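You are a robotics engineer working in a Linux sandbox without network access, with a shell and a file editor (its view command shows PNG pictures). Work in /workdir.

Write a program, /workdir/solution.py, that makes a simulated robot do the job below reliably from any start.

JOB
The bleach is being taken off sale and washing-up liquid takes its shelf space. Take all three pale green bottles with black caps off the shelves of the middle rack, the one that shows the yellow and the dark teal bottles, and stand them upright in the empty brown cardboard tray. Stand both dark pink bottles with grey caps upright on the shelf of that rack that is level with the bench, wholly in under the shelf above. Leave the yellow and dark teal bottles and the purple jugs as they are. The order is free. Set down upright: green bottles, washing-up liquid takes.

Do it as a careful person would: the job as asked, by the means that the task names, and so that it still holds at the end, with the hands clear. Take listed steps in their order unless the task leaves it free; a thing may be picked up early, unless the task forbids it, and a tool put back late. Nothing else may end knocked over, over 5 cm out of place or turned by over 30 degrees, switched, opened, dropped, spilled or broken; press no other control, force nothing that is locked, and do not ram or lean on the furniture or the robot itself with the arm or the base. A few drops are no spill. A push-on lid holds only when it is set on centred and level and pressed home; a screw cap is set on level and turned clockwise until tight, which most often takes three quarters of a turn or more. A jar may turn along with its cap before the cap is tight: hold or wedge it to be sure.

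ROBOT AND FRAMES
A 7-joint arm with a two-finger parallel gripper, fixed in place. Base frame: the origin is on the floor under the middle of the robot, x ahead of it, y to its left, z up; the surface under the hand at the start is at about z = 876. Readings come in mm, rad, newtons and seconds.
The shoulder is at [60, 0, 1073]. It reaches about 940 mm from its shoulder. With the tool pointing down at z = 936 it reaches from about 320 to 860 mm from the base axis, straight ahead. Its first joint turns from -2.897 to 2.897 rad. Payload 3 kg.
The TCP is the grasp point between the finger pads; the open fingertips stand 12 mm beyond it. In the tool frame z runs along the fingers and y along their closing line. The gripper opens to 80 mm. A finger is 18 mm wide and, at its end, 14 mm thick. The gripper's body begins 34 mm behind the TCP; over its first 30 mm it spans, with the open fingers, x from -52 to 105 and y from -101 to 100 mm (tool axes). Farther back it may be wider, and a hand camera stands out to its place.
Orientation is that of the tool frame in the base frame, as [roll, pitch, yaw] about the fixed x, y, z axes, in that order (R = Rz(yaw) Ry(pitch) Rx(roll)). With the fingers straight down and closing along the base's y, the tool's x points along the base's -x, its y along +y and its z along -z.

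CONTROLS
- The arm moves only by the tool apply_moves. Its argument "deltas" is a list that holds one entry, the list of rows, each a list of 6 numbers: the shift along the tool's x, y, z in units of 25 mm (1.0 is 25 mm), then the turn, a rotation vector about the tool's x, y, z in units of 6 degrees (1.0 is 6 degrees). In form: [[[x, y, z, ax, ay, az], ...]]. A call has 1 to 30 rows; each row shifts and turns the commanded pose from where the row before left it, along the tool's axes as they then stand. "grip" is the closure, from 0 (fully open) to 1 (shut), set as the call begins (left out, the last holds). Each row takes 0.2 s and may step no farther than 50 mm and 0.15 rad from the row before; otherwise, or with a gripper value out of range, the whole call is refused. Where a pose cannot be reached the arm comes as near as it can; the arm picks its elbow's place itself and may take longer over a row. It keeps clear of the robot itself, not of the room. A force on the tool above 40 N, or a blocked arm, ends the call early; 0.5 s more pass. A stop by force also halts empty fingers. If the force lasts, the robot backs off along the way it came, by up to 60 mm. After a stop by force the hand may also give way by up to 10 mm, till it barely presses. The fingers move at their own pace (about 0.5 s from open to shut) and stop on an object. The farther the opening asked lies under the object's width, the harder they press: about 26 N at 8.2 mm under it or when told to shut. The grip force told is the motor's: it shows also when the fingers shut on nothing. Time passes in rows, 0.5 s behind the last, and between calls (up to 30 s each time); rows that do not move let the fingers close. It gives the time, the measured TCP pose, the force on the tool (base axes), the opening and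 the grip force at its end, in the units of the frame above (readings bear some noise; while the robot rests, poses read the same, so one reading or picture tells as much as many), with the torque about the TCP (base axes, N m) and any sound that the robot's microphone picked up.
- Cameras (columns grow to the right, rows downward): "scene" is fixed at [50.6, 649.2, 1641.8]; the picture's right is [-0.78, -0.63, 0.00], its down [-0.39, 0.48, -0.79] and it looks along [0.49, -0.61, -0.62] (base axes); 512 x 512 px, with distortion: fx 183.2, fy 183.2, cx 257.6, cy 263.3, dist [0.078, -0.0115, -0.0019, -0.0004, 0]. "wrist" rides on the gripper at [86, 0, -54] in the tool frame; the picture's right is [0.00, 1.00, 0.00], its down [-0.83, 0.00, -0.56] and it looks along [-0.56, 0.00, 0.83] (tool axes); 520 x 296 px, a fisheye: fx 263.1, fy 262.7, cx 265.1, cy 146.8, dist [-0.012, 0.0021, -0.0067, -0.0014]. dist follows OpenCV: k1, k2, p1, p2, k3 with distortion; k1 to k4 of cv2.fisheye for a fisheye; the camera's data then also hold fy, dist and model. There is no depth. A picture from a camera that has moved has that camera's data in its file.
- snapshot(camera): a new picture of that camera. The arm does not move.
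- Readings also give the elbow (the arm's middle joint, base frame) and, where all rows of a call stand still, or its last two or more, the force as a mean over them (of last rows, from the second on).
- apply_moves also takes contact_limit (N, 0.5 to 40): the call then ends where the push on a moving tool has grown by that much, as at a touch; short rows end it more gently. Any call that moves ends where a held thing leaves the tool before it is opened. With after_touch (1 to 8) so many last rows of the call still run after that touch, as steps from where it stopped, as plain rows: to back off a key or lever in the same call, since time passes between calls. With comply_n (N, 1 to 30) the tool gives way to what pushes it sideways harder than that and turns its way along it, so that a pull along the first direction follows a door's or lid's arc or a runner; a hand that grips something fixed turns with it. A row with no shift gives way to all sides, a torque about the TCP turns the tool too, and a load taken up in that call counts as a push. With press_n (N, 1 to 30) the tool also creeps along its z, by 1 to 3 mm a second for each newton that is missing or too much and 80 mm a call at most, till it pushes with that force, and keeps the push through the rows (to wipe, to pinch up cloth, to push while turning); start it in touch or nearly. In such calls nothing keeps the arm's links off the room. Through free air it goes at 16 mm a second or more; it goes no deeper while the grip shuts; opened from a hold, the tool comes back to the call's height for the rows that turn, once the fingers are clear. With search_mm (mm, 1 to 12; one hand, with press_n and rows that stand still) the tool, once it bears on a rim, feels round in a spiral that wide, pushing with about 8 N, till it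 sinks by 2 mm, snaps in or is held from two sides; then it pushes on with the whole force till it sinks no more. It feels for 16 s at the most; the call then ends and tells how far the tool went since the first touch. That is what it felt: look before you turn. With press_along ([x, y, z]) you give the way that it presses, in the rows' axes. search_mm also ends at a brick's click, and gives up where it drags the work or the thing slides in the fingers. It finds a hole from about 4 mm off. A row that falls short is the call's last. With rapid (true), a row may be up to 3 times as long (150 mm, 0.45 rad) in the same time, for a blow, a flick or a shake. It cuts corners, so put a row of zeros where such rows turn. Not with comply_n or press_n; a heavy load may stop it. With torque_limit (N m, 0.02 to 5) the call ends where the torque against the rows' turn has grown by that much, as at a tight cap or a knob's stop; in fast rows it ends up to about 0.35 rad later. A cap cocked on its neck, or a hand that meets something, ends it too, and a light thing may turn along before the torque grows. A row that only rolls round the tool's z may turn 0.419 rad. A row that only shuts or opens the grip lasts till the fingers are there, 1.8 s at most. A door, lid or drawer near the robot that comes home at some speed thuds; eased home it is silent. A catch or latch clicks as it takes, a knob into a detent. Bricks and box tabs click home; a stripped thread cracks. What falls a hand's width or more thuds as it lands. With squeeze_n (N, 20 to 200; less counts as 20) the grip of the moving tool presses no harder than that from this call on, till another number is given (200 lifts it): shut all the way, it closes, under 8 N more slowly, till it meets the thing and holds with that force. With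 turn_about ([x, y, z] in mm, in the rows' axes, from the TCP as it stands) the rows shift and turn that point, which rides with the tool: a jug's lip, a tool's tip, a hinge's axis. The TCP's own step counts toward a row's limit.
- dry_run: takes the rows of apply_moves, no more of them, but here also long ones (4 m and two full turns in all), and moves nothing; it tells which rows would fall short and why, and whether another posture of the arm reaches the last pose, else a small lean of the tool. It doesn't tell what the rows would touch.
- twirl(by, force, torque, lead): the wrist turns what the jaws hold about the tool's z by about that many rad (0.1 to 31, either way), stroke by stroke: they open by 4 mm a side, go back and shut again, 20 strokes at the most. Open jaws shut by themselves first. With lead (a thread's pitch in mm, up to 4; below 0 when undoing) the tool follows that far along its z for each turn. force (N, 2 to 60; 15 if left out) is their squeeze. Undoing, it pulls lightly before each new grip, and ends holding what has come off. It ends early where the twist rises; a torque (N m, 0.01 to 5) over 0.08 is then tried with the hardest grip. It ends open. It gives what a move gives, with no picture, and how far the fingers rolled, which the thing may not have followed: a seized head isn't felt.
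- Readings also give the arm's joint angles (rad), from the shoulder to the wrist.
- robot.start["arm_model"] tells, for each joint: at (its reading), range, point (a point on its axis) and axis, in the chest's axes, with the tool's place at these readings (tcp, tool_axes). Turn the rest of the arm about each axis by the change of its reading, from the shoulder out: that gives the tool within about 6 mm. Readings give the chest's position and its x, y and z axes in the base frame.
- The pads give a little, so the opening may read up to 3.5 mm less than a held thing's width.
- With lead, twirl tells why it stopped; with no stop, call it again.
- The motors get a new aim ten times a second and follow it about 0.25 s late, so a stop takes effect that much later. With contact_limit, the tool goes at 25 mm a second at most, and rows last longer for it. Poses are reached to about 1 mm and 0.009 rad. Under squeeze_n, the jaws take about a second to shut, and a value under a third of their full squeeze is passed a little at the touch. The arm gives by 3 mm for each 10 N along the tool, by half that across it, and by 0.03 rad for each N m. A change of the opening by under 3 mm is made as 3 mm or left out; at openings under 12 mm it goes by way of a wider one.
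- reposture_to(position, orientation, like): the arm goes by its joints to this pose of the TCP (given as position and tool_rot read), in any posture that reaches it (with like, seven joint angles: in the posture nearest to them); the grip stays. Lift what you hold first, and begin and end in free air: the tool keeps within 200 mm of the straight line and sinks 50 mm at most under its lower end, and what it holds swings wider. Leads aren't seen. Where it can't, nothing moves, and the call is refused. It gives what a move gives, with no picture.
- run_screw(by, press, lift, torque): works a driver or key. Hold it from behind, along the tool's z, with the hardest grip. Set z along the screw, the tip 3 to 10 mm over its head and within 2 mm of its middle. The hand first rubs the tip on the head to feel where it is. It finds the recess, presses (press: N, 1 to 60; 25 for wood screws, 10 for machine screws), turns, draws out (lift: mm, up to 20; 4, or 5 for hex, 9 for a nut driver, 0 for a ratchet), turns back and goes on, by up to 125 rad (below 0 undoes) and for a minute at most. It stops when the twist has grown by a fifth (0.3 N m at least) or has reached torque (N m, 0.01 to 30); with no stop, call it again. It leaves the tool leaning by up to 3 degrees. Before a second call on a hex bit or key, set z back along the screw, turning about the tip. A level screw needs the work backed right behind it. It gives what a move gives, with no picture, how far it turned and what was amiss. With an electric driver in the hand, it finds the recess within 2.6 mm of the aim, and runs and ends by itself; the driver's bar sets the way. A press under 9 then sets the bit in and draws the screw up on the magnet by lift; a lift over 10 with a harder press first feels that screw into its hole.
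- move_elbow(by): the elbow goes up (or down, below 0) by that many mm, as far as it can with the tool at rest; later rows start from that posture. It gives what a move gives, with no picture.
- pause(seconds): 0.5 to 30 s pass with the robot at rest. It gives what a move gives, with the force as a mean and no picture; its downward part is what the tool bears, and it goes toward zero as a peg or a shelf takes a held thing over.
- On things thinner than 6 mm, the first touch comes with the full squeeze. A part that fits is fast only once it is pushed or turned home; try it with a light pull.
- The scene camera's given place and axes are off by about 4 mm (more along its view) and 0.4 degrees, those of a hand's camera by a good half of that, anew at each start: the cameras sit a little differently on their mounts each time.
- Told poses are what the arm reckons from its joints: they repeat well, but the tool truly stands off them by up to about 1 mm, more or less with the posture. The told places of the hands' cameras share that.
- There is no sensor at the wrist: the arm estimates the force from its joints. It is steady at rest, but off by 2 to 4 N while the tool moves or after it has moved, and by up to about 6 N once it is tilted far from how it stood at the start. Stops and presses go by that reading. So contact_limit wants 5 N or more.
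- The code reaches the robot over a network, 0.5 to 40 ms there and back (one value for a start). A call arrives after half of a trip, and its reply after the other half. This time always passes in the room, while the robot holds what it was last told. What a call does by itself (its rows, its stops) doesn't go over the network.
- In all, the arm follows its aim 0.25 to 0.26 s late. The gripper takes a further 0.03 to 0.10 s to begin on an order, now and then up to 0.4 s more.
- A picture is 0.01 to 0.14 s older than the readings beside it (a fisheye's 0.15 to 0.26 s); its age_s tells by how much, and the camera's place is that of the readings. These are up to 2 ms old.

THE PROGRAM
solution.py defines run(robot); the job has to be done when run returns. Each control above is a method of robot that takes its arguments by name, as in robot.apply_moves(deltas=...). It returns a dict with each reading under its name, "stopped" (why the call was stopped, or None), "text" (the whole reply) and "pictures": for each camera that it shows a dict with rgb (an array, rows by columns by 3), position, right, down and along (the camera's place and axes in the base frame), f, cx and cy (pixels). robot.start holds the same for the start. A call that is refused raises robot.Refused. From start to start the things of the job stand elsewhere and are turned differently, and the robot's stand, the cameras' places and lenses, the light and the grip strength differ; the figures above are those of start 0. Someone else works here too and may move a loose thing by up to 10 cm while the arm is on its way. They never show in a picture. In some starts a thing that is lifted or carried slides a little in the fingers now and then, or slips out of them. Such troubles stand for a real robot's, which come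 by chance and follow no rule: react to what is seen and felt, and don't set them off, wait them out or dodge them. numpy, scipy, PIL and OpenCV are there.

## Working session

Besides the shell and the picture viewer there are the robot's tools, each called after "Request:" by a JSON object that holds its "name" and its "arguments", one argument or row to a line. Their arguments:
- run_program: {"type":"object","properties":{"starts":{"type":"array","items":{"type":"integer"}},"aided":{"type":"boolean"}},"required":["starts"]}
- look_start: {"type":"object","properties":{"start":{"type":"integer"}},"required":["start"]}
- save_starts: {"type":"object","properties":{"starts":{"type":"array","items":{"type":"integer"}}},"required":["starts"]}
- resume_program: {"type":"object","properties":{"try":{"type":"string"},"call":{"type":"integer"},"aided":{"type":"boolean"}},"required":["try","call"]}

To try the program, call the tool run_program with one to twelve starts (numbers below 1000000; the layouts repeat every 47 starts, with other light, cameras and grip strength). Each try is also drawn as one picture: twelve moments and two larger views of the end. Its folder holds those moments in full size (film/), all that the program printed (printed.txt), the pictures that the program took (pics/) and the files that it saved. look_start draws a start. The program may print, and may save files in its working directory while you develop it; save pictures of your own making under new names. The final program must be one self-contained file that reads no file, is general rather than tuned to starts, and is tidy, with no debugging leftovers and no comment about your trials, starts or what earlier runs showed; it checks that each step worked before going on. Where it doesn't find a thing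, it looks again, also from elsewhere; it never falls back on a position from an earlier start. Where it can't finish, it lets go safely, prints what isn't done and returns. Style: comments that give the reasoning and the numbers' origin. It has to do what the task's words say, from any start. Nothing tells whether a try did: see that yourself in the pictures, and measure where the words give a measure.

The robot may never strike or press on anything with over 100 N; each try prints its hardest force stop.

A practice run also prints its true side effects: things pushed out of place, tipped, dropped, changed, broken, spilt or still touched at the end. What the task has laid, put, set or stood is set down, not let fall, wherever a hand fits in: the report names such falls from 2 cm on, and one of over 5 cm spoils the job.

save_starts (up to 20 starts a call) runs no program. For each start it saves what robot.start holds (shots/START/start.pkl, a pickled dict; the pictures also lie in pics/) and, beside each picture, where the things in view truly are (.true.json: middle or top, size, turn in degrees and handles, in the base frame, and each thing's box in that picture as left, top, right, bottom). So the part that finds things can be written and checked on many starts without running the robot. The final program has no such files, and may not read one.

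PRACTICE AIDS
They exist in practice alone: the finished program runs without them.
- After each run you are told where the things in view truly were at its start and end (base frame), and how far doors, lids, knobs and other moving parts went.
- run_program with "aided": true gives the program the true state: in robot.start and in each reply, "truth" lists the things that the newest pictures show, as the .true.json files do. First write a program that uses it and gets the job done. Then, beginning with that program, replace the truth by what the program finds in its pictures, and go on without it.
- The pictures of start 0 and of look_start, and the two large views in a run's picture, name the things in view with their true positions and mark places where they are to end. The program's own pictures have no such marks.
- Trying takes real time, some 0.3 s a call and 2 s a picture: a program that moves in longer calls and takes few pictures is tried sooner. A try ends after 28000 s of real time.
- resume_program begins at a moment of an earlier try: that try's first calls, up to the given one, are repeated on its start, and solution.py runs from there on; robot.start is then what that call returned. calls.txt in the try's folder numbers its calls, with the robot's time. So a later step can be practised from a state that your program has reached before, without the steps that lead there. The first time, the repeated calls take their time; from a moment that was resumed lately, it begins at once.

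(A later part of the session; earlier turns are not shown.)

```bash
cd /workdir && cat src/c_plan.py src/e_hand.py
```

```text
# ------------------------------------------------------------------ planning
RNG = np.random.default_rng(0)
Q_WEIGHT = np.array([1.0, 1.0, 0.8, 0.8, 0.45, 0.45, 0.3])  # by how far each joint swings the arm
PLAIN = np.array([0, 0, 0.03, 0, 0.01, 0, 0])  # a slight liking for an untwisted upper arm and forearm
SOFT = 11.0  # mm; the cost of nearness falls by a factor e over this


def nearness(space, q, R, P, margin=-np.inf):
    """Cost of each posture for being near things (steeply so within margin) or joint ends: value, slope and
    curvature (Gauss-Newton)."""
    n, d, slope = space.contacts(R, P, 4 * SOFT)
    steep = np.exp(-np.maximum(d, -5) / SOFT)
    r = steep * (1 + np.maximum(-5 - d, 0) / SOFT) - np.exp(-4) + 0.5 * np.maximum(margin - d, 0)
    dr = -(steep / SOFT + 0.5 * (d < margin))[:, None] * slope
    over = 5 * (np.maximum(q - Q_MAX + 0.25, 0) - np.maximum(Q_MIN + 0.25 - q, 0))
    cost, g, H = (over ** 2).sum(1), 5 * over, 25.0 * (over != 0)[:, None] * np.eye(7)
    np.add.at(cost, n, r * r)
    np.add.at(g, n, r[:, None] * dr)
    np.add.at(H, n, dr[:, :, None] * dr[:, None])
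    return cost, g, H


def aim_error(R, P, points, axes, any_yaw):
    """The tool's miss (mm) from these points and axes, and its slope by the joints."""
    turn = np.cross(UP, (R[:, 7] @ axes[:, 2, :, None])[..., 0])
    slope = jacobian(R, P)
    if any_yaw:
        slope[:, 5] = 0
    else:
        off = R[:, 7] @ axes.transpose(0, 2, 1)
        turn[:, 2] = np.arctan2(off[:, 1, 0] - off[:, 0, 1], off[:, 0, 0] + off[:, 1, 1])
    return np.concatenate([P[:, 7] - points, LEVER * turn], 1), slope


def postures_at(space, points, axes, any_yaw=True, tries=60, keep=6):
    """For each aim (a point and tool axes, which may turn about the vertical) the roomiest few postures that
    reach it. Returns them with their clearance and the number of their aim."""
    points, axes = np.broadcast_arrays(np.reshape(points, (-1, 3, 1)), np.reshape(axes, (-1, 3, 3)))
    points = points[..., 0]
    aim = np.repeat(np.arange(len(points)), tries)
    q = RNG.uniform(Q_MIN, Q_MAX, (len(aim), 7))
    q[:, 0] = np.arctan2(points[aim, 1], points[aim, 0] - SHOULDER[0]) + RNG.uniform(-1.3, 1.3, len(aim))
    q[:, 1], q[:, 3] = RNG.uniform(-1.0, 1.5, len(aim)), RNG.uniform(0.6, 2.6, len(aim))

    def stepped(step, limit):
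        step = step * limit / np.maximum(limit, np.abs(step).max(1, keepdims=True))
        return np.clip(q + step, Q_MIN + Q_SPARE, Q_MAX - Q_SPARE)

    for _ in range(25):
        error, slope = aim_error(*frames(q), points[aim], axes[aim], any_yaw)
        q = stepped(least_step(slope, -error, 10.0), 0.5)
    good = (norm(error) < 60) & ((frames(q)[0][:, 7, 2] * axes[aim, 2]).sum(1) > 0)
    q, aim = q[good], aim[good]
    # From there each posture slides, with the TCP in place, to where it has the most room. Those that have become
    # alike or stay stuck in something are dropped on the way.
    for turn in range(29):
        if len(q) == 0:
            return q, np.zeros(0), aim
        R, P = frames(q)
        error, slope = aim_error(R, P, points[aim], axes[aim], any_yaw)
        cost, g, H = nearness(space, q, R, P)
        cost, g = cost + (PLAIN * q * q).sum(1), g + PLAIN * q
        St = slope.transpose(0, 2, 1)
        step = -np.linalg.solve(H + St @ slope + 1.5 * np.eye(7), g[..., None] + St @ error[..., None])[..., 0]
        if turn < 28:
            q = stepped(step, 0.3 if turn < 16 else 0.1 if turn < 24 else 0.01)
        if turn in (3, 9, 28):
            most = {3: tries // 3, 9: max(keep, tries // 6), 28: keep}[turn]
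            chosen = [[] for _ in points]
            for i in np.argsort(cost + 0.2 * (error ** 2).sum(1)):
                own = chosen[aim[i]]
                if len(own) < most and (turn < 28 or norm(error[i]) < 1.0) and (
                        not own or norm((q[own] - q[i]) * Q_WEIGHT).min() > 0.3):
                    own.append(i)
            chosen = np.array(sum(chosen, []), int)
            q, aim = q[chosen], aim[chosen]
    return q, space.gap(q), aim


STEP = 0.022  # weighted rad between a path's postures: 15 mm or so at the hand


def respace(path, step=STEP):
    along = np.concatenate([[0], np.cumsum(norm(np.diff(path, axis=0) * Q_WEIGHT) + 1e-9)])
    at = np.linspace(0, along[-1], max(4, int(along[-1] / step) + 2))
    return np.stack([np.interp(at, along, column) for column in path.T], 1)


def slide(space, q, targets, twists, margin, steps=12):
    """Branches from the postures q. Each heads for its target or, where it has a twist, shifts and turns the tool
    by it, and slides along whatever is in its way. Returns their postures and how many of each are free."""
    trail, count, alive = [], np.zeros(len(q), int), np.ones(len(q), bool)
    by_tool = norm(twists) > 0
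    stiff = np.diag(Q_WEIGHT ** 2)
    for turn in range(steps + 1):
        R, P = frames(q)
        J = jacobian(R, P)
        n, d, slope = space.contacts(R, P, margin + 25)
        if turn:
            alive[n[d < margin]] = False
            alive &= norm((q - last) * Q_WEIGHT) > 0.1 * STEP
            count += alive
            trail.append(q)
        if turn == steps or not alive.any():
            break
        want = np.where(by_tool[:, None], least_step(J, twists, 20.0), targets - q)
        want *= np.minimum(1, 1.4 * STEP / (norm(want * Q_WEIGHT) + 1e-9))[:, None]
        H, g = np.tile(stiff, (len(q), 1, 1)), want @ stiff
        if space.up is not None:
            lean, tip = np.cross(R[:, 7] @ space.up, UP)[:, :2], J[:, 3:5] / LEVER
            H, g = H + 300 * tip.transpose(0, 2, 1) @ tip, g + 300 * (lean[:, None] @ tip)[:, 0]
        step, held, stuck = want, np.zeros(len(n), bool), np.zeros(q.shape, bool)
        for _ in range(3):
            new = ~held & (d + (slope * step[n]).sum(1) < margin + 2)
            np.add.at(H, n[new], 1e-3 * slope[new, :, None] * slope[new, None])
            np.add.at(g, n[new], 1e-3 * slope[new] * np.minimum(margin + 2.5 - d[new, None], 3))
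            held |= new
            stuck |= np.where(step < 0, q + step < Q_MIN + Q_SPARE, q + step > Q_MAX - Q_SPARE)
            step = np.linalg.solve(H + 1e3 * stuck[:, None] * np.eye(7), g[..., None])[..., 0]
        step *= np.minimum(1, 1.5 * STEP / (norm(step * Q_WEIGHT) + 1e-9))[:, None]
        last, q = q, np.clip(q + step, Q_MIN + Q_SPARE / 2, Q_MAX - Q_SPARE / 2)
    return np.stack(trail, 1), count


def search(space, starts, goals, margin, rounds):
    """A rough free path from one of the starts to one of the goals: two random trees that grow towards each
    other, a batch of branches at a time."""
    nodes = [starts, goals]
    ways = [[q[None] for q in ends] for ends in nodes]  # the path from its root to each node
    places = [tool_pose(ends)[0] for ends in nodes]

    def nearest(side, q):
        a, b = nodes[side] * Q_WEIGHT, q * Q_WEIGHT
        square = (a * a).sum(1) - 2 * b @ a.T + (b * b).sum(1)[:, None]
        return square.argmin(1), square.min(1)

    for turn in range(rounds):
        side = turn % 2
        own, other = nodes[side], nodes[1 - side]
        # Some branches head for the other tree, some for anywhere ...
        lures = np.unique(np.r_[RNG.integers(len(other), size=30), np.arange(len(other))[-20:]])
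        lures = lures[np.argsort(nearest(side, other[lures])[1])]
        lures = np.r_[lures[:3], RNG.choice(lures, 4)]
        anywhere = np.vstack([RNG.uniform(Q_MIN, Q_MAX, (3, 7)), RNG.choice(other, 4) + RNG.normal(0, 0.6, (4, 7))])
        targets = np.vstack([other[lures], anywhere])
        # ... and some shift and turn the hand from the tree's lonely ends, which is what gets out of narrows.
        picks = RNG.integers(len(own), size=40)
        picks = picks[np.argsort((norm(places[side][picks, None] - places[side]) < 60).sum(1))[:10]]
        twists = np.vstack([np.zeros((len(targets), 6)), RNG.normal(0, 1, (10, 6)) * [70, 70, 25, 10, 10, 35]])
        roots = np.r_[nearest(side, targets)[0], picks]
        trails, count = slide(space, own[roots], np.vstack([targets, own[picks]]), twists, margin)
        for k in np.flatnonzero(count):
            way = np.vstack([ways[side][roots[k]], trails[k, :count[k]]])
            if k < len(lures) and norm((way[-1] - targets[k]) * Q_WEIGHT) < 0.6 * STEP:
                path = np.vstack([way, ways[1 - side][lures[k]][::-1]])
                return path[::-1] if side else path
            ways[side].append(way)
        nodes[side] = np.array([way[-1] for way in ways[side]])
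        places[side] = tool_pose(nodes[side])[0]
    return None


def polish(space, path, margin, rounds=36):
    """Shorten the path and move it away from things. Where it is narrow it is also freed of elbow swings, which
    rows cannot command."""
    for turn in range(rounds):
        if turn % 9 == 0:
            path = respace(path)
        n = len(path)
        R, P = frames(path)
        J = jacobian(R, P)
        _, g, H = nearness(space, path, R, P, margin)
        g, H = 10 * STEP * g, 10 * STEP * H
        if space.up is not None:
            lean, slope = -np.cross(R[:, 7] @ space.up, UP)[:, :2], J[:, 3:5] / LEVER
            g += 3000 * (lean[:, None] @ slope)[:, 0]
            H += 3000 * slope.transpose(0, 2, 1) @ slope
        if turn % 3 == 0:
            narrow = ndimage.maximum_filter1d(np.clip((32 - space.gap(path)) / 14, 0, 1), 7)
        swing = self_motion(J[1:] + J[:-1])
        link = (np.diag(Q_WEIGHT ** 2 + 0.1)
                + (1.5 + 25 * narrow[1:, None, None]) * swing[:, :, None] * swing[:, None]) / STEP
        pull = (link @ np.diff(path, axis=0)[..., None])[..., 0]
        g[1:] += pull
        g[:-1] -= pull
        H[1:] += link
        H[:-1] += link
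        H += 0.25 * np.eye(7)
        H[[0, -1]] += 1e9 * np.eye(7)
        band = np.zeros((27, 7 * n))
        for i in range(7):
            for j in range(7):
                band[13 + i - j, j::7] = H[:, i, j]
                band[6 + i - j, 7 + j::7] = band[20 + i - j, j:-7:7] = -link[:, i, j]
        step = -solve_banded((13, 13), band, g.ravel()).reshape(n, 7)
        limit = 0.08 if turn < rounds - 6 else 0.015
        step *= min(0.8, limit / (norm(step * Q_WEIGHT).max() + 1e-9))
        path = path + step
    return path


def least_gap(space, path):
    """The clearance along a path; below zero if it runs into a joint's end."""
    ends = path[[0, -1]]
    if (path < np.minimum(Q_MIN + 0.03, ends.min(0) - 0.01)).any() or (
            path > np.maximum(Q_MAX - 0.03, ends.max(0) + 0.01)).any():
        return -99.0
    return space.gap(respace(path, STEP / 3)).min()


def way_out(space, q):
    """A short path from posture q to where it has some room, for when something has turned out to be very near."""
    path = [q]
    while len(path) < 12 and space.gap(path[-1])[0] < 3:
        _, g, H = nearness(space, path[-1][None], *frames(path[-1]), 6)
        step = -np.linalg.solve(H[0] + 100 * np.diag(Q_WEIGHT ** 2), g[0])
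        path.append(space.level(path[-1][None] + step * min(1, 0.3 * STEP / norm(step * Q_WEIGHT + 1e-9)))[0][0])


def find_path(space, starts, goals, rounds=150, wanted=8.0):
    """A smooth path with the wanted clearance if there is one, else with half of it; else None. Its ends may have
    less, but it gets no closer than they are."""
    starts, goals = np.atleast_2d(starts), np.atleast_2d(goals)
    if len(starts) == 0 or len(goals) == 0:
        return None
    if len(starts) == len(goals) == 1 and norm((starts - goals) * Q_WEIGHT) < STEP:
        return np.vstack([starts, goals])
    tight = min(space.gap(starts).max(), space.gap(goals).max()) - 1
    if tight < -3:
        return None
    for margin in (wanted, wanted / 2):
        margin = min(margin, tight)
        rough = search(space, starts[space.gap(starts) > margin], goals[space.gap(goals) > margin], margin, rounds)
        if rough is not None:
            path = polish(space, rough, margin)
            if least_gap(space, path) > margin - 1.5:
                return path
    return None
# ------------------------------------------------------------------ driving the arm
class Trouble(Exception):
    """A step did not go as planned."""


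class Strayed(Trouble):
    """The arm has left its path without touching anything; a new path will do."""


class Stopped(Trouble):
    """The arm or its load has met something."""


class Slipped(Trouble):
    """The load has left the fingers."""


class Arm:
    def __init__(self, robot):
        self.robot, self.holding = robot, None  # what it holds, as a load for Space
        self.read(robot.start)

    def read(self, reply):
        self.q, self.p = np.array(reply["joint angles"]), np.array(reply["position"])
        self.R = Rot.from_euler("xyz", reply["tool_rot"]).as_matrix()
        self.width, self.force = reply["grip_width"], np.array(reply["wrist_force"])
        return reply

    def rows(self, points, axes, **options):
        """One call through these tool poses. Counting from the measured pose makes up for the arm's sag."""
        p, R = np.vstack([self.p, points]), np.concatenate([self.R[None], axes])
        back = R[:-1].transpose(0, 2, 1)
        shift = (back @ np.diff(p, axis=0)[..., None])[..., 0] / 25
        turn = Rot.from_matrix(back @ R[1:]).as_rotvec() / np.radians(6)
        return self.read(self.robot.apply_moves(deltas=[np.hstack([shift, turn]).tolist()], **options))

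    def shift(self, by, step, **options):
        n = int(np.clip(np.ceil(norm(by) / step), 1, 30))
        return self.rows(self.p + np.arange(1, n + 1)[:, None] / n * by, np.repeat(self.R[None], n, 0), **options)

    def grip(self, opening):
        self.read(self.robot.apply_moves(deltas=[[[0.0] * 6] * 2], grip=float(1 - opening / 80)))

    def rest(self):
        self.check(self.read(self.robot.pause(seconds=0.5)))

    def check(self, reply):
        if self.holding and self.width < 20:
            raise Slipped("a bottle slipped out of the fingers")
        if reply["stopped"]:
            raise Stopped(f"the arm was stopped ({reply['stopped']})")

    def swing_elbow(self, q):
        """To posture q, which has the tool where it is, in small steps so that the tool stays in place."""
        start = self.q
        p, R = tool_pose(q)
        for f in np.linspace(0, 1, int(np.abs(q - start).max() / 0.3) + 2)[1:]:
            like = solve_ik(p, R, start + f * (q - start), spare=0.02)[0][0]
            try:
                self.check(self.read(self.robot.reposture_to(
                    position=p.tolist(), orientation=Rot.from_matrix(R).as_euler("xyz").tolist(), like=like.tolist())))
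            except self.robot.Refused as why:
                raise Strayed(f"the elbow could not be swung ({why})")

    def foresee(self, space, path, least):
        """How many postures of the path rows alone will follow with this clearance, the elbow going its own way."""
        q, own = self.q, []
        for planned, p, R in zip(path, *tool_pose(path)):
            q, miss = solve_ik(p, R, q, 6, spare=0.0)
            spare = [np.minimum(each - Q_MIN, Q_MAX - each) for each in (q[0], planned)]
            if miss[0] > 1.0 or np.abs(q[0] - planned).max() > 0.6 or (spare[0] < np.minimum(spare[1] - 0.04, 0.1)).any():
                break
            own.append(q[0])
        return int(np.cumprod(space.gap(np.reshape(own, (-1, 7))) > least[:len(own)]).sum())

    def follow(self, space, path, **options):
        """Drive along a path: by rows as far as they keep to it, then the elbow is put right where there is room."""
        path = respace(path, STEP / 2)
        room = space.gap(path)
        at, swung = 0, False
        while at < len(path) - 1:
            end = at + self.foresee(space, path[at + 1:], np.minimum(room[at + 1:] - 2.5, 18))
            if end == at and swung:  # a swing leaves the elbow a few mm off; the links' balls allow for that
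                end = at + self.foresee(space, path[at + 1:at + 9], np.minimum(room[at + 1:] - 7, 5))
                if end == at:
                    raise Strayed("the arm cannot keep to its path")
            elif end < len(path) - 1:
                roomy = at + np.flatnonzero(room[at:end + 1] >= min(room[at:end + 1].max(), 20))
                if not swung and (end == at or (roomy[0] == at and np.abs(self.q - path[at]).max() > 0.08)):
                    self.swing_elbow(path[at])
                    swung = True
                    continue
                end = roomy[-1] if roomy[-1] > at else end
            at, swung = at + self.glide(path[at:end + 1], room[at:end + 1], **options), False

    def glide(self, path, room, **options):
        """One call along as much of the path as fits in it; returns how many postures that was. The arm lags
        0.25 s and cuts corners, so rows are short where it is narrow. With a bottle they are shorter still: should
        it slip, the hand must come to rest before it knocks it over."""
        p, R = tool_pose(path)
        room = ndimage.minimum_filter1d(room, 7)[1:]
        pace = np.maximum(0.35 * room, 4) if self.holding else np.maximum(0.9 * room, 7)
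        turn = Rot.from_matrix(R[:-1].transpose(0, 2, 1) @ R[1:]).magnitude()
        rows = np.cumsum(np.max([norm(np.diff(p, axis=0)), 330 * turn, 220 * np.abs(np.diff(path, axis=0)).max(1)], 0)
                         / pace + 1e-6)
        count = max(1, int((rows < 27).sum()))
        n = int(np.ceil(rows[count - 1])) + 2
        ramp = np.minimum(1, np.minimum(np.arange(n) + 1, n - np.arange(n)) / 3)  # the bottle must not swing
        at = np.interp(np.cumsum(ramp) / ramp.sum() * rows[count - 1], np.r_[0, rows], np.arange(len(path)))
        p, R = tool_pose(np.stack([np.interp(at, np.arange(len(path)), column) for column in path.T], 1))
        self.check(self.rows(p, R, **options))
        if norm(self.p - p[-1]) > 6:
            raise Strayed("the arm fell short of its path")
        return count
```

```bash
cd /workdir && cat src/d1_picture.py src/d2_things.py
```

```text
# ------------------------------------------------------------------ pictures
# Colours as (warm, green) = ((R - B) / 2, G - (R + B) / 2) of the channels' logarithms, which shade does not
# change; the room's grey is (0, 0). Then their spread, how much darker than usual they can be (the pale bottles'
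# mirror images in the shelves are darker), and whose they are. Bodies come first, then labels.
COLOURS = [
    (0.00, 0.17, 0.03, -0.8, "green"), (0.27, -0.46, 0.07, -1.6, "pink"), (0.32, 0.04, 0.035, -1.6, "tray"),
    (-0.03, -0.12, 0.03, -0.05, "purple"), (0.13, 0.07, 0.025, -0.05, "purple"),
    (0.85, 0.42, 0.14, -1.6, "yellow"), (0.36, 0.39, 0.07, -1.6, "yellow"),
    (-0.52, 0.44, 0.10, -1.6, "teal"), (-0.30, 0.30, 0.05, -1.6, "teal"), (0.03, 0.29, 0.03, -1.6, "teal"),
    (0.02, 0.00, 0.035, -9, "grey"), (-0.10, 0.00, 0.035, -9, "grey"), (-0.07, 0.07, 0.03, -9, "grey"),
    (-0.16, 0.13, 0.035, -9, "grey"),
]
FAR = 9999.0


class Picture:
    def __init__(self, data, balls):
        """balls: centres and radii of the robot's parts, which hide what lies behind them."""
        self.lens, self.position = data, np.array(data["position"])
        self.axes = np.array([data["right"], data["down"], data["along"]])
        self.fisheye = data["model"] == "fisheye"
        logs = np.log(cv2.GaussianBlur(data["rgb"].astype(np.float32), (0, 0), 0.8) + 4)
        r, g, b = logs.transpose(2, 0, 1)
        self.light, self.tint = logs.mean(2), np.dstack([(r - b) / 2, g - (r + b) / 2])
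        self.rays = self.pixel_rays()
        self.open = self.rays @ self.axes[2] > (np.cos(1.06) if self.fisheye else 0)  # the fisheye's corners are black
        for centre, radius in balls:
            self.open &= ~self.cone(centre, radius + 4)
        self.shares, self.depths = {}, {}
        self.clear_light = np.where(self.full_size(self.open), self.light, np.nan)

    def pixel_rays(self):
        """The directions of every second pixel of every second row."""
        c = self.lens
        K = np.array([[c["f"], 0, c["cx"]], [0, c["fy"], c["cy"]], [0, 0, 1]])
        grid = np.stack(np.meshgrid(*(np.arange(0.5, n, 2) for n in self.light.shape[::-1])), -1)
        flat = (cv2.fisheye if self.fisheye else cv2).undistortPoints(grid.reshape(-1, 1, 2), K, np.array(c["dist"]))
        rays = np.c_[flat[:, 0], np.ones(len(flat))] @ self.axes
        return np.float32(rays / norm(rays)[:, None]).reshape(*grid.shape[:2], 3)

    def remount(self, shift, turn):
        """Correct the camera's place and axes by a shift and a turn, both in its own axes. The turn is about the
        fingertips, 100 mm ahead, so that it leaves them where they were seen."""
        turn = Rot.from_rotvec(turn @ self.axes).as_matrix().T
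        self.position = self.position + shift @ self.axes + 100 * (self.axes[2] - self.axes[2] @ turn)
        self.axes, self.rays, self.depths = self.axes @ turn, self.rays @ np.float32(turn), {}

    def cone(self, centre, radius):
        to = np.float32(centre - self.position)
        return self.rays @ to > (np.sqrt(to @ to - radius ** 2) if norm(to) > radius else -FAR)

    def full_size(self, layer):
        return cv2.resize(np.float32(layer), self.light.shape[::-1], interpolation=cv2.INTER_NEAREST)

    def pixels(self, points):
        """Column and row of points in the room; outside the picture for those behind the camera."""
        c, k = self.lens, np.float32(self.lens["dist"])
        x, y, z = np.moveaxis(np.float32(points - self.position) @ np.float32(self.axes.T), -1, 0)
        r = np.sqrt(x * x + y * y) + 1e-6
        angle = np.minimum(np.arctan2(r, z), 1.4 if self.fisheye else 1.15)
        if self.fisheye:
            t = angle ** 2
            scale = angle * (1 + t * (k[0] + t * (k[1] + t * (k[2] + t * k[3])))) / r
            x, y = x * scale, y * scale
        else:
            x, y = x * np.tan(angle) / r, y * np.tan(angle) / r
            t = x * x + y * y
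            scale = 1 + t * (k[0] + t * (k[1] + t * k[4])) + 2 * (k[2] * y + k[3] * x)
            x, y = x * scale + k[3] * t, y * scale + k[2] * t
        return x * np.float32(c["f"]) + np.float32(c["cx"]), y * np.float32(c["fy"]) + np.float32(c["cy"])

    def sample(self, layer, points):
        """The layer's values at these points of the room (n, m, 3); zero outside the picture."""
        return cv2.remap(layer, *self.pixels(points), cv2.INTER_LINEAR)

    def classify(self, cast, usual):
        """Each pixel's share in each kind, given the camera's colour cast and usual brightness. Gloss pales a colour,
        so its spread is wider towards grey; grain makes the colour of dark pixels less sure."""
        warm, green = np.moveaxis(self.tint - np.float32(cast), -1, 0)
        grain = 0.25 * np.exp(-2 * self.light)
        odds = {}
        for a, b, spread, darkest, kind in COLOURS:
            size = float(np.hypot(a, b))
            across, along = spread ** 2 + grain, spread ** 2 + grain + (0.2 * size) ** 2
            off = ((warm * b - green * a) / size) ** 2 / across + ((warm * a + green * b) / size - size) ** 2 / along
            odds[kind] = odds.get(kind, 0) + np.exp(-off / 2) / np.sqrt(across * along) * (self.light > usual + darkest)
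        total = sum(odds.values()) + 1.0
        self.shares = {kind: np.float16(value / total) for kind, value in odds.items()}

    def depth(self, solids):
        """How far each ray runs before it meets one of the solids, each taken as an eight-sided prism."""
        depth = np.full(self.open.shape, FAR, np.float32)
        for one in solids:
            if one not in self.depths:
                x, y, yaw, hx, hy, r, foot, top = one
                middle, turns = np.array([x, y, (foot + top) / 2]), np.arange(4) * np.pi / 4
                some = np.flatnonzero(self.cone(middle, norm(np.array([hx, hy, (top - foot) / 2]))))
                sides = np.vstack([np.c_[unit(yaw + turns).T, np.zeros(4)], UP])
                half = np.r_[np.abs(unit(turns)).T @ [hx - r, hy - r] + r, (top - foot) / 2][:, None]
                rate = np.float32(sides) @ self.rays.reshape(-1, 3)[some].T + 1e-9
                at, span = np.float32(sides @ (middle - self.position))[:, None] / rate, np.float32(half) / np.abs(rate)
                enter = (at - span).max(0)
                hit = (enter > 0) & (enter < (at + span).min(0))
                self.depths[one] = np.int32(some[hit]), enter[hit]
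            some, enter = self.depths[one]
            depth.flat[some] = np.minimum(depth.flat[some], enter)
        return depth


def climb(score, start, steps, rounds):
    """The best place near start, and its score: a grid round the best so far, which shrinks once its middle wins."""
    grid = np.indices([3] * len(steps)).reshape(len(steps), -1).T - 1.0
    best, steps = np.array(start, float), np.array(steps, float)
    for _ in range(8 * rounds):
        values = score(best + grid * steps)
        if values.max() > values[len(grid) // 2]:
            best = best + grid[values.argmax()] * steps
            continue
        steps, rounds = steps / 2, rounds - 1
        if rounds == 0:
            break
    return best, values.max()


def peaks(score, size):
    """The indices of a map's local maxima, best first."""
    found = np.argwhere(score == ndimage.maximum_filter(score, size))
    return [tuple(i) for i in found[np.argsort(-score[tuple(found.T)])]]


def beside_edges(edges, span, count):
    """Points along straight edges (one end, other end, way to the brighter side): first all those on the brighter
    side, then their partners."""
    first, last, across = np.array(edges, float).transpose(1, 0, 2)
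    along = first[:, None] + np.linspace(0, 1, count)[:, None] * (last - first)[:, None]
    return np.stack([along + span * across[:, None], along - span * across[:, None]]).reshape(1, -1, 3)


def step_score(picture, layer, points):
    light = picture.sample(layer, points).reshape(len(points), 2, -1)
    return np.tanh(np.where(light.min(1) > 1, light[:, 0] - light[:, 1], 0) / 0.3).sum(1)


# The wrist camera's right, down and along in the tool's axes, and the edges between the open fingers' light metal
# and dark pads, on the side that faces it.
CAMERA_AXES = np.array([[0, 1, 0], [-0.8262, 0, -0.5634], [-0.5634, 0, 0.8262]])
FINGER_EDGES = [edge for s in (-1, 1) for edge in (((9, s * 51, 8.3), (9, s * 49.1, -3.8), (0, s, 0)),
                                                   ((9, s * 47.9, -6.3), (9, s * 39.6, -14.2), (0, s * 0.7, -0.7)))]


def mount_error(pictures):
    """Where the wrist camera truly sits, against its told place and in its own axes, from where it sees the fingers."""
    view, light = pictures[0], np.mean([picture.light for picture in pictures], 0)
    own = (beside_edges(FINGER_EDGES, 0.6, 16) - CAMERA_AT) @ CAMERA_AXES.T

    def score(errors):
        return step_score(view, 1 + light / 3, view.position + (own - errors[:, None]) @ view.axes)

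    errors = np.indices((17, 17, 7)).reshape(3, -1).T * [0.8, 0.8, 2] - [6.4, 6.4, 6]
    return climb(score, errors[score(errors).argmax()], [0.4, 0.4, 1], 3)[0]


# Straight edges of the rack and its bench in the rack's axes. The decks' lips are lighter than the shade under
# them, the floor and the wall than the steel, and where two racks' posts meet there is a dark seam.
BENCH_FRONT, BENCH_END = -397.0, -781.0
LEVEL_EDGES = [((0, -400, z), (0, 400, z), (0, 0, way)) for z, way in ((1218, 1), (1251, -1), (1582, 1))] + [
    ((u, -v, BENCH), (u, v, BENCH), (way, 0, 0))
    for u, v, way in ((BENCH_FRONT, 750, -1), (BENCH_FRONT, 400, -1), (2, 480, -1), (377, 480, 1))]
CROSS_EDGES = [((0, side * v, BENCH + 20), (0, side * v, 1330), (0, side * way, 0)) for side in (-1, 1)
               for v, way in ((496, 1), (535, -1), (541, 1))] + [
    ((BENCH_FRONT, BENCH_END, BENCH), (0, BENCH_END, BENCH), (0, -1, 0))]


def fit_rack(pictures):
    """The rack's front that lays its edges best on the pictures' edges, or None if none fits well. Poses are the
    rack's yaw and the base's u and v; the level edges give the first two, whatever the third."""
    def score(poses, edges=LEVEL_EDGES + CROSS_EDGES, span=3, count=40):
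        own = beside_edges(edges, span, count)
        u, v = own[..., 0] - poses[:, 1:2], own[..., 1] - poses[:, 2:3]
        c, s = np.cos(poses[:, :1]), np.sin(poses[:, :1])
        points = np.stack([c * u - s * v, s * u + c * v, own[..., 2] + 0 * u], -1)
        return sum(step_score(picture, picture.clear_light, points) for picture in pictures)

    grid = np.stack(np.meshgrid(np.radians(np.arange(-90, 90, 0.75)), np.arange(-900, -430, 5), 0), -1)[:, :, 0]
    rough = np.array([score(row, LEVEL_EDGES, 7, 24) for row in grid])
    fits = []
    for peak in peaks(rough, 3)[:30]:
        pose = climb(lambda p: score(np.c_[p, 0 * p[:, 0]], LEVEL_EDGES, 4), grid[peak][:2], [0.007, 3], 2)[0]
        poses = np.array([[*pose, v] for v in np.arange(-BAY, BAY, 3)])
        fits.append(climb(score, poses[score(poses, CROSS_EDGES, 3, 16).argmax()], [0.005, 3, 3], 2))
    (yaw, u, v), best = max(fits, key=lambda fit: fit[1])
    return Plan2D(Plan2D((0, 0), yaw).to_base([-u, -v]), yaw) if best > 200 else None


def refine_rack(pictures, rack):
    """The rack's front again, together with the camera's small turn on its mount. Turns count as mm at 500 mm."""
    own = beside_edges(LEVEL_EDGES + CROSS_EDGES, 2.5, 80)[0]

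    def misfit(x):
        points = Plan2D(rack.xy + x[:2], rack.yaw + x[2] / 500).point(*own.T)
        turned = [points - np.cross(x[3:] @ p.axes / 500, points - p.position - 100 * p.axes[2]) for p in pictures]
        return x[3:] @ x[3:] / 2 - sum(step_score(p, p.clear_light, at[None])[0] for p, at in zip(pictures, turned))

    x = minimize(misfit, np.zeros(6), method="Nelder-Mead",
                 options={"initial_simplex": 2 * np.eye(7, 6, -1), "xatol": 0.1, "fatol": 0.5}).x
    return Plan2D(rack.xy + x[:2], rack.yaw + x[2] / 500), x[3:] / 500
# ------------------------------------------------------------------ finding things
# The coloured part of each kind, foot to neck: height, half depth, half width, shift to the left, and how much
# a wrong colour counts there (little on a pale label). Then how square the section is (2 is round).
OUTLINES = {
    "green": ([(0, 30, 30, 0, 1), (8, 35, 35, 0, 1), (18, 35, 35, 0, 1), (22, 35, 35, 0, -1), (76, 35, 35, 0, -1),
               (80, 35, 35, 0, 1), (90, 35, 35, 0, 1), (100, 33, 33, 0, 1), (110, 30, 30, 0, 1), (122, 32.5, 32.5, 0, 1), (140, 34, 34, 0, 1),
               (155, 32, 32, 0, 1), (165, 28.5, 28.5, 0, 1), (175, 23.5, 23.5, 0, 1), (185, 16, 16, 0, 1)], 2),
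    "pink": ([(0, 31, 31, 0, 1), (6, 34, 34, 0, 1), (22, 34, 34, 0, 1), (26, 34, 34, 0, 0.1), (108, 34, 34, 0, 0.1),
              (122, 34, 34, 0, 1), (140, 31, 31, 0, 1), (160, 24, 24, 0, 1), (180, 17, 17, 0, 1),
              (190, 14.5, 14.5, 0, 0.5), (197, 14.5, 14.5, 0, 0.5)], 2),
    "purple": ([(0, 26, 55, 0, 1), (8, 29, 58.5, 0, 1), (22, 29, 58.5, 0, 1), (28, 29, 58.5, 0, 0.2), (162, 29, 58.5, 0, 0.2),
                (170, 29, 58.5, 0, 1), (185, 29, 58.5, 0, 1), (200, 28, 54, 0, 1), (212, 25, 44, 2, 1),
                (222, 17, 22, 5, 1)], 3.5),
    "yellow": ([(0, 21, 35, 0, 1), (8, 23, 37.5, 0, 1), (195, 23, 37.5, 0, 1), (208, 18, 20, 0, 1)], 3.5),
    "teal": ([(0, 23, 44, 0, 1), (10, 25, 47, 0, 0.4), (115, 25, 47, 0, 0.4), (135, 24, 37, 9, 0.4), (164, 18, 19, 21, 0.4)], 3.5),
    "tray": ([(0, 150, 100, 0, 1), (60, 150, 100, 0, 1), (60, 1, 1, 0, 1)], 100),
}


@functools.lru_cache(None)
def skin(kind, spacing):
    """A kind's surface in patches of about this size: their middles, their outward areas and their weights."""
    rows, power = np.array(OUTLINES[kind][0], float), OUTLINES[kind][1]
    along = np.r_[0, np.cumsum(norm(np.diff(rows[:, [0, 2]], axis=0)))]
    at = np.linspace(0, along[-1], int(along[-1] / spacing) + 2)
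    if kind == "tray":  # its rim is a sharp edge
        at = np.union1d(at, along)
    z, a, b, left, weight = (np.interp(at, along, column)[:, None] for column in rows.T)
    c, s = unit(np.linspace(0, 2 * np.pi, 8 * int(0.4 * (a + b).max() / spacing + 1) + 1))
    out = (np.abs(c) ** power + np.abs(s) ** power) ** (-1 / power)
    mesh = np.stack([a * c * out, b * s * out + left, z + 0 * c], -1)
    # A point anywhere in each patch, as their middles would leave the outline loose by half a patch.
    up, on = np.random.default_rng(0).random((2, len(at) - 1, len(c) - 1, 1))
    rings = up * mesh[1:, 1:] + (1 - up) * mesh[:-1, 1:], up * mesh[1:, :-1] + (1 - up) * mesh[:-1, :-1]
    middles = on * rings[0] + (1 - on) * rings[1]
    areas = np.cross(mesh[1:, 1:] - mesh[:-1, :-1], mesh[1:, :-1] - mesh[:-1, 1:]) / 2
    return middles.reshape(-1, 3), areas.reshape(-1, 3), ((weight[1:] + weight[:-1]) / 2 + 0 * c[1:]).ravel()


class Evidence:
    """What some pictures say for and against a thing of one kind at any place, given all else that is known."""

    def __init__(self, scene, pictures, kind, *without):
        self.kind, self.layers, self.facing = kind, [], scene.rack.yaw
        others = [thing for thing in scene.things if thing not in without]
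        for picture in pictures:
            # Pixels that belong to a thing of the same kind say nothing for one more; hidden ones say nothing at all.
            taken = picture.depth([s for thing in others if thing.kind == kind for s in thing.solids()]) < FAR
            depth = picture.depth(scene.screens() + [s for thing in others for s in thing.solids()]) * picture.open
            share = np.float32(picture.shares[kind])
            self.layers.append((picture, np.dstack([share * picture.full_size(~taken), 1 - share, picture.full_size(depth)])))

    def weigh(self, poses, z, spacing):
        """For each pose (x, y, yaw), the pixels of its outline that have the kind's colour and that have not."""
        middles, areas, weights = skin(self.kind, spacing)
        turns = Rot.from_euler("z", poses[:, 2:]).as_matrix().transpose(0, 2, 1)
        points = np.float32(middles @ turns + np.c_[poses[:, :2], np.full(len(poses), z)][:, None])
        areas, pro, con = np.float32(areas @ turns), 0, 0
        for picture, layer in self.layers:
            back = np.float32(picture.position) - points
            distance = np.sqrt(np.einsum("nmk,nmk->nm", back, back))
            seen = picture.sample(layer, points)
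            size = (np.maximum(np.einsum("nmk,nmk->nm", back, areas), 0) * picture.lens["f"] ** 2 / distance ** 3
                    * (seen[..., 2] > distance - 10))
            pro = pro + (size * seen[..., 0]) @ (weights >= 0)
            con = con + (size * seen[..., 1]) @ np.maximum(weights, 0) + (size * seen[..., 0]) @ np.maximum(-weights, 0)
        return pro, con

    def score(self, poses, z, spacing):
        batches = np.array_split(poses, len(poses) * len(skin(self.kind, spacing)[0]) // 100000 + 1)
        return np.concatenate([np.subtract(*self.weigh(batch, z, spacing)) for batch in batches])

    def fit(self, pose, z, step=8.0):
        """The best pose near this one, the pixels that speak for it and their share of all that were seen."""
        fine = 8.0 if self.kind == "tray" else 5.0
        if self.kind in GRIP_HEIGHT:
            pose = np.r_[climb(lambda xy: self.score(np.c_[xy, 0 * xy[:, 0]], z, fine), pose[:2], [step, step], 5)[0], 0]
        else:
            # The turn of other goods hardly shows in their outlines; they are stood facing the front, give or take.
            liking = 0 if self.kind == "tray" else 0.4 * self.weigh(pose[None], z, 8.0)[0]
            pose = climb(lambda poses: self.score(poses, z, 8.0) - liking * (poses[:, 2] - self.facing) ** 2, pose,
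                         [step, step, step / 100], 4)[0]
        (pro,), (con,) = self.weigh(pose[None], z, fine)
        return pose, pro, pro / (pro + con + 1)


def search_things(scene, pictures, kind, spots, z, most):
    """Add up to so many things of this kind that stand at height z near some of the spots (a grid of x, y).
    Returns how many were added."""
    yaws = np.radians(np.arange(0, 180, 15)) if kind == "tray" else [scene.rack.yaw]
    poses = np.concatenate([np.dstack([spots, np.full(spots.shape[:2], yaw)])[:, :, None] for yaw in yaws], 2)
    evidence = Evidence(scene, pictures, kind)
    rough = evidence.score(poses.reshape(-1, 3), z, 45.0 if kind == "tray" else 26.0).reshape(poses.shape[:3])
    added = 0
    for peak in peaks(rough, 5)[:12]:
        if added >= most or rough[peak] <= 0:
            break
        if evidence.score(poses[peak][None], z, 13.0)[0] > 0:
            pose, pixels, share = evidence.fit(poses[peak], z)
            if share > 0.6 and pixels > 300 and all(
                    norm(other.xy - pose[:2]) > 45 or other.z != z or "tray" in (kind, other.kind) for other in scene.things):
                scene.things.append(Thing(kind, pose[:2], z, pose[2]))
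                evidence, added = Evidence(scene, pictures, kind), added + 1
    return added


def refit(scene, pictures, thing, step=8.0):
    pose, pixels, share = Evidence(scene, pictures, thing.kind, thing).fit(thing.pose, thing.z, step)
    thing.xy, thing.yaw = pose[:2], pose[2]
    return pixels, share


def find_things(scene, pictures, kinds):
    """Things in front are found first; with them known, those that they half hide stand out in the next round."""
    def grid(u0, u1, v0, v1, step):
        return scene.rack.to_base(np.stack(np.meshgrid(np.arange(u0, u1, step), np.arange(v0, v1, step)), -1))

    shelf = grid(25, RACK_DEPTH - 25, 25 - POST_INSIDE, POST_INSIDE - 25, 15)
    level = grid(BENCH_FRONT, RACK_DEPTH - 25, BENCH_END, 900, 15)
    places = [("tray", grid(BENCH_FRONT + 60, -60, -680, 800, 35), BENCH), ("pink", level, BENCH)]
    places += [(kind, shelf, z) for kind in ("teal", "yellow", "purple") for z in (BENCH, UPPER)]
    places += [("green", level, BENCH), ("green", shelf, UPPER)]
    scene.things = []
    for turn in range(3):
        added = 0
        if turn == 1 and scene.tray:  # with bottles in it, the tray fits as well crosswise until they are known
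            scene.things.remove(scene.tray)
        for kind, spots, z in places:
            most = WANTED.get(kind, 20) - len(scene.of_kind(kind))
            added += kind in kinds and most > 0 and search_things(scene, pictures, kind, spots, z, most)
        if not added:
            break
        for thing in scene.things:
            refit(scene, pictures, thing)


def find_cards(scene, pictures):
    """The price cards, by the yellow rim that hangs below a deck's lip in most pictures that show the place."""
    cards, v = [], np.arange(-POST_INSIDE, POST_INSIDE, 4)
    for deck in DECKS[:2]:
        points = scene.rack.point(-1, v[:, None], deck - np.arange(CARD_DROP - 25, CARD_DROP + 4, 2))
        votes = 0
        for picture in pictures:
            seen = picture.sample(picture.full_size(picture.open), points).min(1) > 0.5
            votes = votes + seen * np.sign(picture.sample(np.float32(picture.shares["yellow"]), points).max(1) - 0.5)
        runs = ndimage.find_objects(ndimage.label(ndimage.binary_closing(votes > 0, np.ones(7)))[0])
        cards += [(v[run][0] - 3, v[run][-1] + 3, deck) for run in runs if len(v[run]) > 12]
    return cards


def find_clutter(scene, pictures):
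    """Boxes round whatever else lies on the bench: the space through which no picture shows the bare, dark top."""
    rack, known = scene.rack, scene.screens() + [s for thing in scene.things for s in thing.solids()]
    u, v, z = np.meshgrid(np.arange(BENCH_FRONT + 20, -5, 10), np.arange(-600, 601, 10), BENCH + np.arange(14, 320, 10), indexing="ij")
    points = rack.point(u, v, z).reshape(-1, z.shape[2], 3)
    free = busy = False
    for picture in pictures:
        top = picture.sample(picture.light, points[:, :1])
        if (top > 1).sum() > 200:
            bare = np.float32(picture.shares["grey"]) * (picture.light < np.median(top[top > 1]) + 0.3)
            depth = picture.full_size(picture.depth(known) * picture.open)
            seen = picture.sample(np.dstack([cv2.erode(bare, np.ones((5, 5))), bare, depth]), points)
            free = free | (seen[..., 0] > 0.5) & (seen[..., 2] > norm(points - picture.position))
            busy = busy | (seen[..., 1] < 0.5) & (seen[..., 2] > FAR - 1)
    height = 10 * np.cumprod(busy & ~free, 1).sum(1).reshape(u.shape[:2])
    patches = ndimage.label(ndimage.binary_opening(height > 0, np.ones((4, 4))))[0]
    clutter = []
    for n, part in enumerate(ndimage.find_objects(patches)):
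        own = height[patches == n + 1]  # seen from above, a low thing's middle looks higher than it is
        top = 320 if np.median(own) > 80 else max(np.median(own), 40)
        clutter.append(rack.box(u[part].min() - 5, u[part].max() + 5, v[part].min() - 5, v[part].max() + 5, BENCH, BENCH + top))
    # Clear things do not show this way, so the back of the bench beside the rack is kept out of as far as can be.
    for side in (-1, 1):
        places = [rack.to_own(thing.xy) for thing in scene.of_kind("pink")]
        edge = max([610] + [side * v + 55 for u, v in places if u > -230])
        clutter.append(rack.box(-170, 0, side * edge, side * 1200, BENCH, BENCH + 300))
    return clutter
```

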